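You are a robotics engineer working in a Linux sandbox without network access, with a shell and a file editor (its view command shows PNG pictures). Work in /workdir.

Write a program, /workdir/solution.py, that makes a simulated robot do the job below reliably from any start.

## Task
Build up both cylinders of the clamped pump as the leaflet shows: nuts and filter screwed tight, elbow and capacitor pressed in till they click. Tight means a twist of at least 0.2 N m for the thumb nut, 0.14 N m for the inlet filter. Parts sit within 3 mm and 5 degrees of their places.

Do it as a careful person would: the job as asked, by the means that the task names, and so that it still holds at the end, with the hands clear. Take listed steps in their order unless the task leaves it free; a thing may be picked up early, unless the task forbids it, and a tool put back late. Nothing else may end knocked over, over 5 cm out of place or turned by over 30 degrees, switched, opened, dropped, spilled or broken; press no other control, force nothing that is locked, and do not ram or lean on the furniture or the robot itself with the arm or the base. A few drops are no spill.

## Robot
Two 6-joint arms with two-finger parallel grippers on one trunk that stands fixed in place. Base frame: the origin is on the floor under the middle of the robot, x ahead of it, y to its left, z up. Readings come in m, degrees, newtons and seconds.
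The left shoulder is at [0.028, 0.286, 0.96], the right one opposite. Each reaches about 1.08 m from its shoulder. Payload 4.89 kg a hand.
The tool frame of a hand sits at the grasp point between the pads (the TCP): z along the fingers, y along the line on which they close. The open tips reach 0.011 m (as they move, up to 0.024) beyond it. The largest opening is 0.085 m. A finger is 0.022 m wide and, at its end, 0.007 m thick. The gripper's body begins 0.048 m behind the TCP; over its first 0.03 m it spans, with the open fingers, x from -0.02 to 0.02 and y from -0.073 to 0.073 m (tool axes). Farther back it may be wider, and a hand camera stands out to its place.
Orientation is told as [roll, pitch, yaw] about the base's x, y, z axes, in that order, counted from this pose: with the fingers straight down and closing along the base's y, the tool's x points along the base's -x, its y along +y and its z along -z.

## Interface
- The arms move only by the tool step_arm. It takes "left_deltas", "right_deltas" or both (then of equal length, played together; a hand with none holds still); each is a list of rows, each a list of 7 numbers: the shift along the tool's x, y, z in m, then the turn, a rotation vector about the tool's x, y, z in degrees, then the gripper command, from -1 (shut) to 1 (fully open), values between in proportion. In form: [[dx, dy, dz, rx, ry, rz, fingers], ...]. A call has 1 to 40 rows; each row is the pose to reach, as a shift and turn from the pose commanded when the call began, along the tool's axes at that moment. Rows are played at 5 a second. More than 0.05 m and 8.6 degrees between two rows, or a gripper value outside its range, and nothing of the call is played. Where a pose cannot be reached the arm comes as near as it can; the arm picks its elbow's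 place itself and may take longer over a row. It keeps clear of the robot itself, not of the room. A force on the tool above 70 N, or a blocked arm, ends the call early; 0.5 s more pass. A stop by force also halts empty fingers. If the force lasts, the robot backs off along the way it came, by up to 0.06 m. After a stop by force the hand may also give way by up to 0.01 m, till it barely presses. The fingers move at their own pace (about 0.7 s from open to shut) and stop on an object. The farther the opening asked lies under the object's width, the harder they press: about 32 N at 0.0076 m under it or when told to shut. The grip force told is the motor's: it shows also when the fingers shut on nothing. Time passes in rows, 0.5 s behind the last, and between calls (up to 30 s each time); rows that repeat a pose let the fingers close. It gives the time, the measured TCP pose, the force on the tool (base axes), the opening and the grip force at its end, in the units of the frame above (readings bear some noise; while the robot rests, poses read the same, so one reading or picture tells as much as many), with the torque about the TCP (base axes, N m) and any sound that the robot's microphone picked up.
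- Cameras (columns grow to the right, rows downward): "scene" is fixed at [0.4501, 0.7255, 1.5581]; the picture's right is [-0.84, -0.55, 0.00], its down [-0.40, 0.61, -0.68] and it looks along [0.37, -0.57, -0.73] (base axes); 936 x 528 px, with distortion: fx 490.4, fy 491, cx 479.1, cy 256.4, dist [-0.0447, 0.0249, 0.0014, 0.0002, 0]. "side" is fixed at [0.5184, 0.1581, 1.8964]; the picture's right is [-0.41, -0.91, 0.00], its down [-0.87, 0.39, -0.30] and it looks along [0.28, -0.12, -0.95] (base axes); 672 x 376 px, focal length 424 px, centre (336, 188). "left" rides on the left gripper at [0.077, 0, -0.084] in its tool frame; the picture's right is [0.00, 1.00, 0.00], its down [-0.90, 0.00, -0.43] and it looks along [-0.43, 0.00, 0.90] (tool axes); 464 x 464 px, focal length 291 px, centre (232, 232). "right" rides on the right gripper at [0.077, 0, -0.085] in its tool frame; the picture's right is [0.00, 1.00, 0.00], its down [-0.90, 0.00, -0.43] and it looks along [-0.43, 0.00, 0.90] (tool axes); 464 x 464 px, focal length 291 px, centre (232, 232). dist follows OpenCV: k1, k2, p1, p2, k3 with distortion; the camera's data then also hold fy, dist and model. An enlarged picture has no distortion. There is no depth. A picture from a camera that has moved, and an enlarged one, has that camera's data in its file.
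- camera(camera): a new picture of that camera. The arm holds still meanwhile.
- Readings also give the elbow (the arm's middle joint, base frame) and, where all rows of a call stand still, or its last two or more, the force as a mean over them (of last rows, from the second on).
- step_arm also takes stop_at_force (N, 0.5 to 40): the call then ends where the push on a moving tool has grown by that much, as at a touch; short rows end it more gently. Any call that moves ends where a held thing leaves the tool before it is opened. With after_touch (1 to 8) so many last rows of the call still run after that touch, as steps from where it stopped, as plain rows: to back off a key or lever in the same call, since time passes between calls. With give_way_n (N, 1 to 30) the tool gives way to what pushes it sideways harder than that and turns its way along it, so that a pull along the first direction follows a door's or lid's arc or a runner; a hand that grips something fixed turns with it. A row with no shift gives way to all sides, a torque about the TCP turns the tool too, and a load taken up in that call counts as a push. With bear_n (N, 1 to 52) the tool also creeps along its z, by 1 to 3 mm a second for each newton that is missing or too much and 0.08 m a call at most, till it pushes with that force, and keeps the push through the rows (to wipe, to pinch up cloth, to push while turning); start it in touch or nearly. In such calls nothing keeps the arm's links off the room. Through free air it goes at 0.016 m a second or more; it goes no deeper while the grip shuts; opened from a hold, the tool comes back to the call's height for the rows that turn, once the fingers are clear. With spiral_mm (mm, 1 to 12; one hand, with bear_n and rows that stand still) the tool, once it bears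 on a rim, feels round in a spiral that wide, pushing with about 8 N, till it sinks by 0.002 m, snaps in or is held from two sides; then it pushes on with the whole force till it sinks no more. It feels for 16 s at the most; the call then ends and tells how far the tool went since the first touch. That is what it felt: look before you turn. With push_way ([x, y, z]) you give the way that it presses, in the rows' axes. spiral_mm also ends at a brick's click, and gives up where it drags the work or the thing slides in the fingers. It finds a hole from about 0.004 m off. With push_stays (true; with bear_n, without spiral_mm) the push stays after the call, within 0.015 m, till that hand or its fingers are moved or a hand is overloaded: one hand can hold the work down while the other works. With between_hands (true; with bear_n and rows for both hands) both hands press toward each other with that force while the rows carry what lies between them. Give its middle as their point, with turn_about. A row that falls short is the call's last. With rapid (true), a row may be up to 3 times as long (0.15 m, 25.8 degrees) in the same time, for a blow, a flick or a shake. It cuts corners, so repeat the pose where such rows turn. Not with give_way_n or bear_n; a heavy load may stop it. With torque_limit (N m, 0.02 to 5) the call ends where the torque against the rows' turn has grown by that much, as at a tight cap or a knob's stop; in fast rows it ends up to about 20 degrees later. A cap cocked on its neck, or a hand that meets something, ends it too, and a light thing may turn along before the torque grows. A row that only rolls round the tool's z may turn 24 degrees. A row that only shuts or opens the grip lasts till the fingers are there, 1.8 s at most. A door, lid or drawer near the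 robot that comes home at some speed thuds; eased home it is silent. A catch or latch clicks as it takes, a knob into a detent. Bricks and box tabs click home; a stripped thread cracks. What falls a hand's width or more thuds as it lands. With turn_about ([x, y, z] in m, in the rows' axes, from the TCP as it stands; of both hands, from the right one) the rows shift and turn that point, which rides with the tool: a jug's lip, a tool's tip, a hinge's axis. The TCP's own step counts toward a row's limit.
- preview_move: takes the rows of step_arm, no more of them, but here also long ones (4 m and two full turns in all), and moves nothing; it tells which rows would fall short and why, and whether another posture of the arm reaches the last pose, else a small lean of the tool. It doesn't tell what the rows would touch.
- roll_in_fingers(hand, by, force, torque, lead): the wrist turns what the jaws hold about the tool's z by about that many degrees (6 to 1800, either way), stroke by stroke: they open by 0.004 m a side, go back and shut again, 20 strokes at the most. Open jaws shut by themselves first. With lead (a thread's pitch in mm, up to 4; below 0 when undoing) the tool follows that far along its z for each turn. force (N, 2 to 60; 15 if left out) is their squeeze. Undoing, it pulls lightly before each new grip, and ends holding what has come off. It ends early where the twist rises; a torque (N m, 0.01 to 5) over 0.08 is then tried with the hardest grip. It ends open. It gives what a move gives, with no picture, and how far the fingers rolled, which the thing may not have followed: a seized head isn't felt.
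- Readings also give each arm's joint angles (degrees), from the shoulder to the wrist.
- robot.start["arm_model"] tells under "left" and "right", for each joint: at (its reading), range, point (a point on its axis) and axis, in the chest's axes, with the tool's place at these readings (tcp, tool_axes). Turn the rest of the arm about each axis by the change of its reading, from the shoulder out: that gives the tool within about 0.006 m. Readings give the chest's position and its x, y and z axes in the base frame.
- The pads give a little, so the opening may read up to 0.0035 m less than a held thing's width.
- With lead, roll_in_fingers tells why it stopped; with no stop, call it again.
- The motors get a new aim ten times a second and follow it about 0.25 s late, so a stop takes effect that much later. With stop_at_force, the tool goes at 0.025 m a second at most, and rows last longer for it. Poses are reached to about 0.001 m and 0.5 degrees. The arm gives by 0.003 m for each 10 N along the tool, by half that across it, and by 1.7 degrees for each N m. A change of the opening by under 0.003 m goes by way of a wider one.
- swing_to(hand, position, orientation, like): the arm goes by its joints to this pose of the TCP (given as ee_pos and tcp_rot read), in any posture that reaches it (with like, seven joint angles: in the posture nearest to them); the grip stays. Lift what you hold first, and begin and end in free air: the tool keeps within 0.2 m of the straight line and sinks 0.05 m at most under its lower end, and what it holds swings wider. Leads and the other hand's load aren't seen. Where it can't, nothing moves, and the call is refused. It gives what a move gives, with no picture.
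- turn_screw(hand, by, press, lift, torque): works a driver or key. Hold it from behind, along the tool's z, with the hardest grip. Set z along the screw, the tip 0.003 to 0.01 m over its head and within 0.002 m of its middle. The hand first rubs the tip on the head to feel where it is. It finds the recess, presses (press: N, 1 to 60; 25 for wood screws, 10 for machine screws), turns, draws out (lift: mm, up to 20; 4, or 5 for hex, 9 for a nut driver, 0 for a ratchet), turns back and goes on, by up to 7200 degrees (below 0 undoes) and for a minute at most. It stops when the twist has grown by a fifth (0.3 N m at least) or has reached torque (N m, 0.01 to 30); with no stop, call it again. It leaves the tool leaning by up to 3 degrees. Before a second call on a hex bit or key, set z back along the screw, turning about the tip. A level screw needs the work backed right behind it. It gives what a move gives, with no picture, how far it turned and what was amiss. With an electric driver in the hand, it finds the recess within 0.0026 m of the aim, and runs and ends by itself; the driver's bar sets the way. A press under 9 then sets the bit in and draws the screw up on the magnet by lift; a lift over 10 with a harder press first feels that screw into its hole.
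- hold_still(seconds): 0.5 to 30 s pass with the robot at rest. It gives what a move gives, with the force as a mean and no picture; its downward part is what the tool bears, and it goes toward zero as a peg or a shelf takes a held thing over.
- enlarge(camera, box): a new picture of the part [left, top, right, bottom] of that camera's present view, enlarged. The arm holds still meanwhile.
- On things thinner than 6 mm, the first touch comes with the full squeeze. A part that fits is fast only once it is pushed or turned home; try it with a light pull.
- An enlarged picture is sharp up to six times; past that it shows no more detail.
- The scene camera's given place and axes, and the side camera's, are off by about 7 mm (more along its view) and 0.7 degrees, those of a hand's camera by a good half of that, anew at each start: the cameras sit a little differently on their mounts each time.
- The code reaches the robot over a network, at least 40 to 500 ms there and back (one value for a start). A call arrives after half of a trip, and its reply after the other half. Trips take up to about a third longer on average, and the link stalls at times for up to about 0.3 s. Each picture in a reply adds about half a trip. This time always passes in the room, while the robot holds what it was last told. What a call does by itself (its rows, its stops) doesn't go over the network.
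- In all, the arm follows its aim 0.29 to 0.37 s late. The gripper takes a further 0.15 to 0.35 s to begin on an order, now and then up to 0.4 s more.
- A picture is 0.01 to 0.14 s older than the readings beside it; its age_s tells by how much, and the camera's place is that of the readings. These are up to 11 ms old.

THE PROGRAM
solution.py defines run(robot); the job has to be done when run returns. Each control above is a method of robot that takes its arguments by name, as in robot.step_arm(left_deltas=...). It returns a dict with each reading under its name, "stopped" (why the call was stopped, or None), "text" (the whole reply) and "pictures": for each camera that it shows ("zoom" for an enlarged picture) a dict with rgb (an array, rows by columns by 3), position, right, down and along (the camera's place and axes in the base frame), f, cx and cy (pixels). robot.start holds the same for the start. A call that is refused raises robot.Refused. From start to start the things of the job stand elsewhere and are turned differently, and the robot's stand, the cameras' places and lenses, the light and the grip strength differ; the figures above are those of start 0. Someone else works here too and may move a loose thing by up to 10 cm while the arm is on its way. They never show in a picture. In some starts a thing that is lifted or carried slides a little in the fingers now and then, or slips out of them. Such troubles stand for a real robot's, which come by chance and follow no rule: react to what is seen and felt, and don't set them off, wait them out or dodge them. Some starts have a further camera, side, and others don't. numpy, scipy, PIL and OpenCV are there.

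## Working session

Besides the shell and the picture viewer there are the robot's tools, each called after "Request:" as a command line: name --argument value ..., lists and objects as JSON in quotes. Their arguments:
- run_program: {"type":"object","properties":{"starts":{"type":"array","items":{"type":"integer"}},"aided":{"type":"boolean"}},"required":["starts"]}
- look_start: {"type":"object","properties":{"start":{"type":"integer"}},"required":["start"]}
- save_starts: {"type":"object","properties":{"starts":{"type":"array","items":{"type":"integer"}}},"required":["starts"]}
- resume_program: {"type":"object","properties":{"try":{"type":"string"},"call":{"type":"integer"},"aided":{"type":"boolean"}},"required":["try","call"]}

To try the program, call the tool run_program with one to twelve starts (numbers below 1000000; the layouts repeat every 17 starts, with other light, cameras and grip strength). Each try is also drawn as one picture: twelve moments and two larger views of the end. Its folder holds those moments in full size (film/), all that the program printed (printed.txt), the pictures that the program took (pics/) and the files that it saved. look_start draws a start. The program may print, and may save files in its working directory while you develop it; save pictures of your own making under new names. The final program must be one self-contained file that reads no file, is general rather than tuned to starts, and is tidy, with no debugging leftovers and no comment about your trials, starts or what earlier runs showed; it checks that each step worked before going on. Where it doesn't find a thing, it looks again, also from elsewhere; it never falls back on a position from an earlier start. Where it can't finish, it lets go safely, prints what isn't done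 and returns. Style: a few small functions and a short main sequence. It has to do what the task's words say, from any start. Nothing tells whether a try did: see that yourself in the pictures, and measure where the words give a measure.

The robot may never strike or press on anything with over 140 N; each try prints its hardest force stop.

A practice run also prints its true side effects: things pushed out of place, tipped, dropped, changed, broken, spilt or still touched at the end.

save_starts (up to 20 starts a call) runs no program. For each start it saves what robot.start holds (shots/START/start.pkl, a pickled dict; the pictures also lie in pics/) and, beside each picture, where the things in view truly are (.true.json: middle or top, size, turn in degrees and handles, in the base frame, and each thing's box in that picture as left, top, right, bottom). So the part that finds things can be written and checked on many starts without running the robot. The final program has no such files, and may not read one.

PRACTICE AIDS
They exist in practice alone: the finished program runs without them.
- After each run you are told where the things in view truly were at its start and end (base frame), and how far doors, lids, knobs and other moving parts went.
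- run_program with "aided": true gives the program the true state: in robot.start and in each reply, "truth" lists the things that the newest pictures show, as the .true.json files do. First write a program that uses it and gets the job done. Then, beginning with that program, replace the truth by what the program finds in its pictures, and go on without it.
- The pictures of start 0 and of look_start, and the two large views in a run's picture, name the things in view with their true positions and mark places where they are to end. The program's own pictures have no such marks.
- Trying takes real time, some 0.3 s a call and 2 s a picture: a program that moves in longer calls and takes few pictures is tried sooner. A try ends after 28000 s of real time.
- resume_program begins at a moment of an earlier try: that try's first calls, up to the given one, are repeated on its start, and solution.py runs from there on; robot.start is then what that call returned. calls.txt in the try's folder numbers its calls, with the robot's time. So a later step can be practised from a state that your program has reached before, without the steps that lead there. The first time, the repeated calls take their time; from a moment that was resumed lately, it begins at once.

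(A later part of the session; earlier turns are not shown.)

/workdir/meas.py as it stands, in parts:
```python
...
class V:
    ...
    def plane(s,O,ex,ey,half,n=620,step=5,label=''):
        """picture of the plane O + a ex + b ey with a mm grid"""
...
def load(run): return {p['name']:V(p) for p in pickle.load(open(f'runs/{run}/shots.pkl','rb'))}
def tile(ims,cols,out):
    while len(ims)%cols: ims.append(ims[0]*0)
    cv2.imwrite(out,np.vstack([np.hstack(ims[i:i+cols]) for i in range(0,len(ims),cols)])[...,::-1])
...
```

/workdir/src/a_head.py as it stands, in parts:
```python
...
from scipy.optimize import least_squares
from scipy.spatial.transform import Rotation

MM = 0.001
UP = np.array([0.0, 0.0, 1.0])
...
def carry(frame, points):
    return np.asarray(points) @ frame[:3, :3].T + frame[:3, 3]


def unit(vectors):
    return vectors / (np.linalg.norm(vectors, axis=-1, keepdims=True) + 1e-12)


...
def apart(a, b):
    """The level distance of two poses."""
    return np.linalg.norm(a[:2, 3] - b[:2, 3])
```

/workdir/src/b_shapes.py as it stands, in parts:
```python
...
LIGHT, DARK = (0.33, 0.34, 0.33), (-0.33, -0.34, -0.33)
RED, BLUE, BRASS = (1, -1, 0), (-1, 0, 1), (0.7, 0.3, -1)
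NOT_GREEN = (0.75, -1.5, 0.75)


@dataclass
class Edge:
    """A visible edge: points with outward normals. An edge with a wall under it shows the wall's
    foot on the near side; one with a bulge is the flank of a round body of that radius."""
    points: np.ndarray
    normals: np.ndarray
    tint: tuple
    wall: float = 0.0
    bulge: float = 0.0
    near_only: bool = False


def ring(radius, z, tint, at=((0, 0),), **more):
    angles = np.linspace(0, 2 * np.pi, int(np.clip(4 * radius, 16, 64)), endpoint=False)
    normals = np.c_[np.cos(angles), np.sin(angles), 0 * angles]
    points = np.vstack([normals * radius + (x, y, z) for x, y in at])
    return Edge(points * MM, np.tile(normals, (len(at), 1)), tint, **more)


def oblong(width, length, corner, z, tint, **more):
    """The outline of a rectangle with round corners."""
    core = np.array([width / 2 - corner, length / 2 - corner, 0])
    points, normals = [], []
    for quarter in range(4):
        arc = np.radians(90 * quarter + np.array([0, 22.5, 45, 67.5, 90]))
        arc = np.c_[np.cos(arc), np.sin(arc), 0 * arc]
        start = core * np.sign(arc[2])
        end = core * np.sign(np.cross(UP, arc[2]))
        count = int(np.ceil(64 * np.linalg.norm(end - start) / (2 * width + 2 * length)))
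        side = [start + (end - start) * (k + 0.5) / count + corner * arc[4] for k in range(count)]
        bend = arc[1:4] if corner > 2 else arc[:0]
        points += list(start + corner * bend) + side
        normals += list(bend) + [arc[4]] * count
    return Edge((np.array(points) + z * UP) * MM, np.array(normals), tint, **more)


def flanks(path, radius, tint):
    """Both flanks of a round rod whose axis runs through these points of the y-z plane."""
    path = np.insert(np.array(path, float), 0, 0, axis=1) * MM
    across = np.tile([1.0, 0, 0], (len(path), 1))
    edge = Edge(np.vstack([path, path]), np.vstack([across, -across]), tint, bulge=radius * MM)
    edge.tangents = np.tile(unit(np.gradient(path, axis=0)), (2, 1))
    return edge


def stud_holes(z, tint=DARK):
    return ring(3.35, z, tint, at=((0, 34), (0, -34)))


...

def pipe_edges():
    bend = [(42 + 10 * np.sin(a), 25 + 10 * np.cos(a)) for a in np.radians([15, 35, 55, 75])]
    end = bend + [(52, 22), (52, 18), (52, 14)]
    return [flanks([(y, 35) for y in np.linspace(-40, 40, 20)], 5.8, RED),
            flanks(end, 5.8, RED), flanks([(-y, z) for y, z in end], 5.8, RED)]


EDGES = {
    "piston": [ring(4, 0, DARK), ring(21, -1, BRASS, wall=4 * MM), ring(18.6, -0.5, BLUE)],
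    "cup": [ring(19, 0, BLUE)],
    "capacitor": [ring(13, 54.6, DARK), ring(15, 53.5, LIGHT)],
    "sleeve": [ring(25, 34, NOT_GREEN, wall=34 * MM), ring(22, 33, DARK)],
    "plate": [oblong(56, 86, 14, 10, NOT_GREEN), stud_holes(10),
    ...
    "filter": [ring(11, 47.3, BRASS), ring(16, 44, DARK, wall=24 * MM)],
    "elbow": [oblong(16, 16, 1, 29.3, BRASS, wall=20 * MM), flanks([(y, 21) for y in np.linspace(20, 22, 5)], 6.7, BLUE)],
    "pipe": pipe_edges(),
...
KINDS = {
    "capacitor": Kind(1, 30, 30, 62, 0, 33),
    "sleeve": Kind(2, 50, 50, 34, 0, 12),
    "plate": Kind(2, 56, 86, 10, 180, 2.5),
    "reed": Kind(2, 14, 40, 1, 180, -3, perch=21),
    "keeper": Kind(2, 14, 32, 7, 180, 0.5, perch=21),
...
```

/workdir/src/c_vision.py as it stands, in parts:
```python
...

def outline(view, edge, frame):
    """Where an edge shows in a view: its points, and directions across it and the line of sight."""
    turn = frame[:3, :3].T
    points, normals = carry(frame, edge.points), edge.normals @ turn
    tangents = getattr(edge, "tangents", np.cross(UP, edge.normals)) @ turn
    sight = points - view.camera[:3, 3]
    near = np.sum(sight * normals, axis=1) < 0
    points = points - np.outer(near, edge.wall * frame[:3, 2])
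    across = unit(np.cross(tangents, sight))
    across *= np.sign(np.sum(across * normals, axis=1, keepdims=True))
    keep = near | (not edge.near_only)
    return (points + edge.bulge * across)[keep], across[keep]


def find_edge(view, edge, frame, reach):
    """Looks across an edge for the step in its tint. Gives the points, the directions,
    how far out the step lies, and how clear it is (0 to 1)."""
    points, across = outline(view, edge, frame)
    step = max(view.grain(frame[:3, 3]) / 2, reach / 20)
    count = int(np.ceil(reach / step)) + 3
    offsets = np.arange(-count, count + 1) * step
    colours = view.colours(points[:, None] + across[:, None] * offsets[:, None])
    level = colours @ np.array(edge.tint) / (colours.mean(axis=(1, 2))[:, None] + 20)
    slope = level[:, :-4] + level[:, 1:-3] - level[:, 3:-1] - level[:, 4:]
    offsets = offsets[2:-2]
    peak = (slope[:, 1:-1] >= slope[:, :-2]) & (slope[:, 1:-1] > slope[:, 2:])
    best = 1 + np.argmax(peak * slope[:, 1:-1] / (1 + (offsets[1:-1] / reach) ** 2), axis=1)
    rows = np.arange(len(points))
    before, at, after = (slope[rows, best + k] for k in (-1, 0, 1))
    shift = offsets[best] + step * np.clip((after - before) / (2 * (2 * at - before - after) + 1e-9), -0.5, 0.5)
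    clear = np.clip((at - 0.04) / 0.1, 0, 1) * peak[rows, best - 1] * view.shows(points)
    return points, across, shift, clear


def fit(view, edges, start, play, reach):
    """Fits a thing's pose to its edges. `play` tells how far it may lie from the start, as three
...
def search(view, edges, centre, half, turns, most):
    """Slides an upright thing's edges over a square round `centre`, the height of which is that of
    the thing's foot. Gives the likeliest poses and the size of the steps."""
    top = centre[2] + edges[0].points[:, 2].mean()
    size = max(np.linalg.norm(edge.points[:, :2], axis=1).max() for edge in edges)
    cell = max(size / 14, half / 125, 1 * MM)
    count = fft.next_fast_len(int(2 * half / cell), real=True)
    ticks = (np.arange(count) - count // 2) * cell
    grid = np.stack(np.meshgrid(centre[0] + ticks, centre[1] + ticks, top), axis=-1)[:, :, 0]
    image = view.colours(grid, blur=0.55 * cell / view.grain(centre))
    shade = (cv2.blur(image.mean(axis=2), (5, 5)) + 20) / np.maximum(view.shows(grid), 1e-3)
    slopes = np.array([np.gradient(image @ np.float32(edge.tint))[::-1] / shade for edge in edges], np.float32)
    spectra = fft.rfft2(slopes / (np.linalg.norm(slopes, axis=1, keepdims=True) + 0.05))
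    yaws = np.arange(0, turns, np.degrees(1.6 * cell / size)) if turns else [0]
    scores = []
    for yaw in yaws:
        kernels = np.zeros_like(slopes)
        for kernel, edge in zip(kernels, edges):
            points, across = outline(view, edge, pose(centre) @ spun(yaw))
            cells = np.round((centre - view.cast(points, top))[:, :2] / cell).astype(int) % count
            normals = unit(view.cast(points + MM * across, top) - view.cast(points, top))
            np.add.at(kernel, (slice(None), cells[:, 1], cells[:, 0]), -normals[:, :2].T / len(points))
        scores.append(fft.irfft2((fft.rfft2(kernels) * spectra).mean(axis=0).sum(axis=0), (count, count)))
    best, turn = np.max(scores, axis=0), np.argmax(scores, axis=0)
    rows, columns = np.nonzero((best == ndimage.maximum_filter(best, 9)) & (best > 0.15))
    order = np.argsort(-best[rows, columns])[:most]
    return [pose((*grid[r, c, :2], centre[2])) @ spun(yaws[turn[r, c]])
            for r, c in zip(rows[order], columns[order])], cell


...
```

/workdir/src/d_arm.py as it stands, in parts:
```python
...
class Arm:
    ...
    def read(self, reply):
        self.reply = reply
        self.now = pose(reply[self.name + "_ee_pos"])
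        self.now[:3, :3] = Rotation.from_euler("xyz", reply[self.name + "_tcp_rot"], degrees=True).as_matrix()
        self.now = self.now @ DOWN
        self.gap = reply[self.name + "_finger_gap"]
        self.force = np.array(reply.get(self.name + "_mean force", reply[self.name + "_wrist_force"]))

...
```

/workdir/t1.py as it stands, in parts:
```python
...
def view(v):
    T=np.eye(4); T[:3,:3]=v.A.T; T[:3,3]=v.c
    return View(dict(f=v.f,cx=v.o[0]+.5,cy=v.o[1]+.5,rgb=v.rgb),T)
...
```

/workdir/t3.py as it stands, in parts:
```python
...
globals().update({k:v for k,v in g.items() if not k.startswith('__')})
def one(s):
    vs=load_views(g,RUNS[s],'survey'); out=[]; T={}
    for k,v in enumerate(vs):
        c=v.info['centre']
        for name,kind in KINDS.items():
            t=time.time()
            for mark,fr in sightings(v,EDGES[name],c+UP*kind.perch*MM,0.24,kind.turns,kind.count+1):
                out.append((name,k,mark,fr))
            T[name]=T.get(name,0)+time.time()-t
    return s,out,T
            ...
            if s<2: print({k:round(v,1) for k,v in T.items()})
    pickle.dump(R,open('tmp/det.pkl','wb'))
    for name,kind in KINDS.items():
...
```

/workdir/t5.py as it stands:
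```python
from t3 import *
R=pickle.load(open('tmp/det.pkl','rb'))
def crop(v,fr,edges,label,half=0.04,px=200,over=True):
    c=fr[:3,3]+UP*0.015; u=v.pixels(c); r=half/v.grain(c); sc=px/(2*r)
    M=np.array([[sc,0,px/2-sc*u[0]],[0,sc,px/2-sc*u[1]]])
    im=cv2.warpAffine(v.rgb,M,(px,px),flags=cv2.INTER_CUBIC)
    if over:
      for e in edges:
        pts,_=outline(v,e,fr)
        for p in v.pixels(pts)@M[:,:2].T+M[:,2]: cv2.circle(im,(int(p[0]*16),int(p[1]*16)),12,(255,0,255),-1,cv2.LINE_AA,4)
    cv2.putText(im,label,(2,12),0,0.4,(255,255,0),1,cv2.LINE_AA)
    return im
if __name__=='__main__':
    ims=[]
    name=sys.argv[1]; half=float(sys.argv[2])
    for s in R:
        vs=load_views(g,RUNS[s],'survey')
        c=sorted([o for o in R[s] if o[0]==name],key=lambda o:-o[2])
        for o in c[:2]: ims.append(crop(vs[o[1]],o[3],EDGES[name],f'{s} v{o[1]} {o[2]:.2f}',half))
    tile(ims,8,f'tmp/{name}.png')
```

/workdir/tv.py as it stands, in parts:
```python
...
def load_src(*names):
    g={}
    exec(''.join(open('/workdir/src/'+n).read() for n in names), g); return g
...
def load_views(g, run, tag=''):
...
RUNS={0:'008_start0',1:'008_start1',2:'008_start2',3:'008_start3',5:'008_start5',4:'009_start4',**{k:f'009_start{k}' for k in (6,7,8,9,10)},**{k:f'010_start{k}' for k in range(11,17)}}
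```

```bash
cd /workdir && python - <<'E'
s=open('src/a_head.py').read().replace("from scipy.spatial.transform","from scipy.spatial import cKDTree\nfrom scipy.spatial.transform")
open('src/a_head.py','w').write(s)

s=open('src/b_shapes.py').read()
a=s.index("@dataclass\nclass Edge"); b=s.index("def ring(")
s=s[:a]+'''@dataclass
class Edge:
    """A visible edge: points with outward normals. With a wall under it, it shows the wall's foot on the near side."""
    points: np.ndarray
    normals: np.ndarray
    tint: tuple
    wall: float = 0.0
    tangents: np.ndarray = None

    def seen_from(self, eye):
        """Its points as they show from there, and the directions across them and the line of sight."""
        sight = self.points - eye
        near = np.sum(sight * self.normals, axis=1) < 0
        across = unit(np.cross(np.cross(UP, self.normals) if self.tangents is None else self.tangents, sight))
        across *= np.sign(np.sum(across * self.normals, axis=1, keepdims=True))
        return self.points - np.outer(near, self.wall * UP), across


@dataclass
class Rod:
    """The silhouette of a round rod, given by points on its axis."""
    points: np.ndarray
    radius: float
    tint: tuple

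    def seen_from(self, eye):
        sight = unit(self.points - eye)[1:-1]
        flank = unit(np.cross(np.gradient(self.points, axis=0)[1:-1], sight))
        angles = np.radians(np.arange(0, 360, 15))[:, None, None]
        across = (np.cos(angles) * flank + np.sin(angles) * np.cross(sight, flank)).reshape(-1, 3)
        points = np.tile(self.points[1:-1], (len(angles), 1)) + self.radius * across
        off_axis = np.linalg.norm(np.cross(self.points - points[:, None], unit(points - eye)[:, None]), axis=2)
        outermost = off_axis.min(axis=1) > 0.99 * self.radius
        return points[outermost], across[outermost]


'''+s[b:]
a=s.index("def flanks("); b=s.index("def stud_holes")
s=s[:a]+'''def arch(radius, y, z, facing, tint):
    """The upper half of a ring round a level axis that runs along y."""
    angles = np.radians(np.linspace(10, 170, 12))
    spokes = np.c_[np.cos(angles), 0 * angles, np.sin(angles)]
    normal = np.tile([0.0, facing, 0.0], (len(angles), 1))
    return Edge((radius * spokes + (0, y, z)) * MM, normal, tint, tangents=np.cross(spokes, normal))


def rod(path, radius, tint):
    """A rod whose axis runs through these points of the y-z plane."""
    return Rod(np.insert(np.array(path, float), 0, 0, axis=1) * MM, radius * MM, tint)


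'''+s[b:]
a=s.index("def pipe_edges"); b=s.index("EDGES = {")
s=s[:a]+'''def pipe_edges():
    half = [(y, 35) for y in range(3, 42, 4)] + [(42 + 10 * np.sin(a), 25 + 10 * np.cos(a)) for a in np.radians(range(0, 91, 15))]
    half += [(52, z) for z in (22, 19, 16, 13)]
    return [rod([(-y, z) for y, z in half[::-1]] + half, 5.8, COPPER)]


'''+s[b:]
s=s.replace('NOT_GREEN = (0.75, -1.5, 0.75)','NOT_GREEN, COPPER = (0.75, -1.5, 0.75), (0.3, -1, -0.3)')
s=s.replace('''[oblong(16, 16, 1, 29.3, BRASS, wall=20 * MM), flanks([(y, 21) for y in np.linspace(20, 22, 5)], 6.7, BLUE)]''','''[oblong(15.2, 15.2, 1, 29.5, BRASS), arch(6.5, 19, 21, -1, BLUE), rod([(y, 21) for y in np.linspace(19.5, 22, 6)], 6.7, BLUE)]''')
s=s.replace('ring(4, 0, DARK)','ring(3.8, 0, DARK)')
open('src/b_shapes.py','w').write(s)

s=open('src/c_vision.py').read()
a=s.index("def outline("); b=s.index("def find_edge")
s=s[:a]+'''def outline(view, edge, frame):
    points, across = edge.seen_from(np.linalg.solve(frame, view.camera)[:3, 3])
    return carry(frame, points), across @ frame[:3, :3].T


'''+s[b:]
s=s.replace("top = centre[2] + edges[0].points[:, 2].mean()","top = centre[2] + np.median(edges[0].points[:, 2])")
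open('src/c_vision.py','w').write(s)
s=open('t3.py').read()
s=s.replace("        for name,kind in KINDS.items():\n            t=","        for name,kind in KINDS.items():\n            if ONLY and name not in ONLY: continue\n            t=").replace("def one(s):","ONLY=sys.argv[1:] if __name__=='__main__' else []\ndef one(s):").replace("kind.count+1)","kind.count+2)")
s=s.replace("    pickle.dump(R,","    if ONLY:\n        old=pickle.load(open('tmp/det.pkl','rb')); R={s:R[s]+[o for o in old[s] if o[0] not in ONLY] for s in R}\n    pickle.dump(R,").replace("        line=[]\n","        line=[]\n        if ONLY and name not in ONLY: continue\n")
open('t3.py','w').write(s)
E
export OMP_NUM_THREADS=1 OPENBLAS_NUM_THREADS=1; time python -u t3.py elbow pipe; python t5.py pipe 0.08; python t5.py elbow 0.03
```

```text
{'elbow': 3.7, 'pipe': 3.1}
{'elbow': 3.8, 'pipe': 3.2}
elbow 94/44 94/35 77/42 80/32 100/28 94/40 100/35 94/29 100/23 72/34 94/33 45/34 88/30 86/38 94/34 75/34 92/37
pipe 90/55 93/63 92/64 94/60 92/65 90/59 92/58 89/55 93/59 95/69 56/56 96/59 90/60 96/64 66/57 94/68 93/65
real	1m6.035s
user	1m58.185s
sys	0m2.072s
```

View /workdir/tmp/pipe.png

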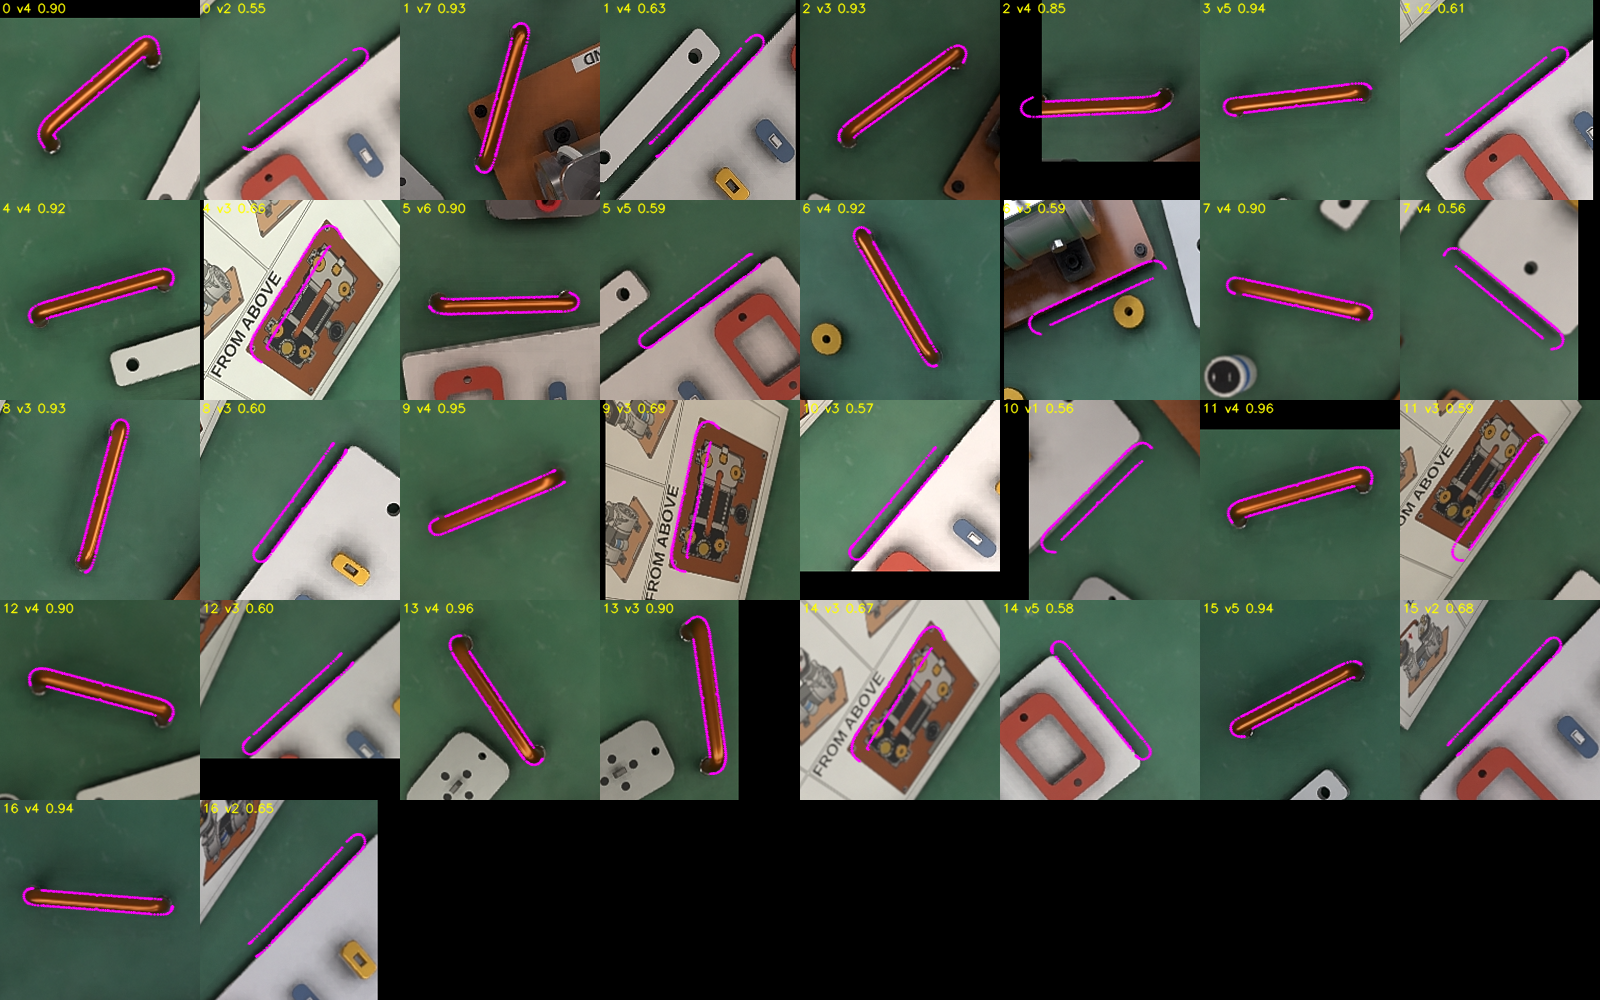

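```bash
cd /workdir && cat > t8.py <<'E'
from t5 import *
ims=[]
V={s:load_views(g,RUNS[s],'survey') for s in R}
for name,half in (('reed',.035),('filter',.035),('keeper',.03),('sleeve',.045),('nut',.025),('plate',.06),('elbow',.035)):
    kind=KINDS[name]; weak=[];false=[]
    for s in R:
        c=sorted([o for o in R[s] if o[0]==name],key=lambda o:-o[2]); kept=[]
        for o in c:
            if all(apart(o[3],q[3])>0.02 for q in kept): kept.append(o)
        weak.append((s,kept[kind.count-1])); false.append((s,kept[kind.count]))
    weak.sort(key=lambda x:x[1][2]); false.sort(key=lambda x:-x[1][2])
    for s,o in weak[:4]+false[:4]:
        v=V[s][o[1]]; seen=fit(v,EDGES[name],o[3],(0.001,)*3+(0.01,)*3,0.001)[1]
        ims.append(crop(v,o[3],EDGES[name],f'{s} v{o[1]} {o[2]:.2f} {np.round(seen,1)}',half,px=220))
tile(ims,8,'tmp/weak.png')
E
python t8.py
```

```text
(no output)
```

View /workdir/tmp/weak.png

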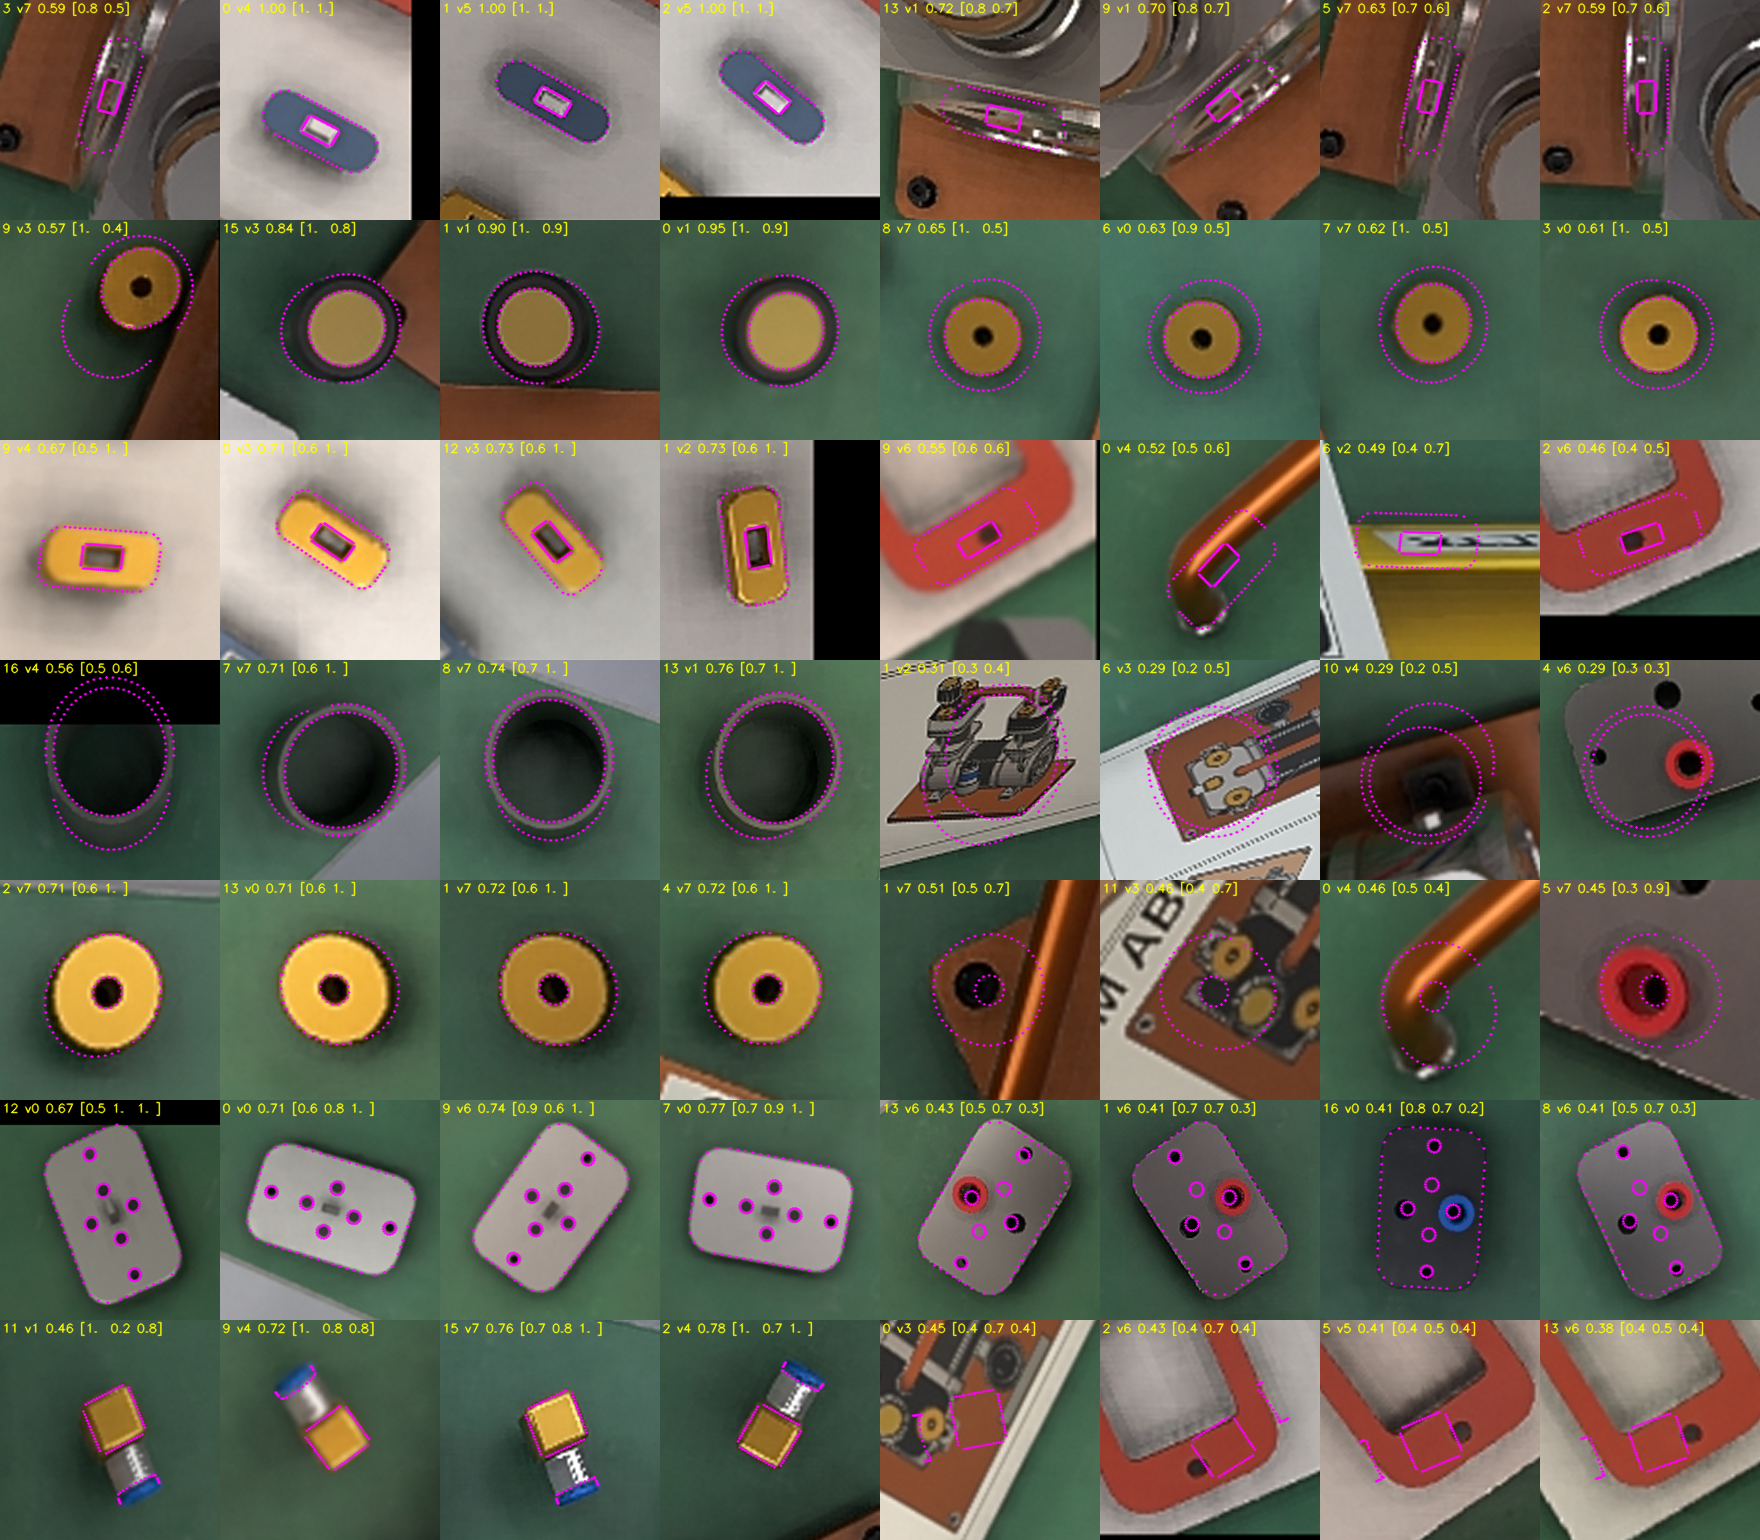

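```bash
cd /workdir && python - <<'E'
from tv import *
g=load_src('a_head.py','b_shapes.py','c_vision.py')
ims=[]
for s in (3,9):
    vs=load_views(g,RUNS[s],'survey')
    ims+=[vs[k].rgb for k in [2,3,4,5,0,1,7,6]]
tile(ims,4,f'tmp/s.png',0.8)
E
```

```text
(no output)
```

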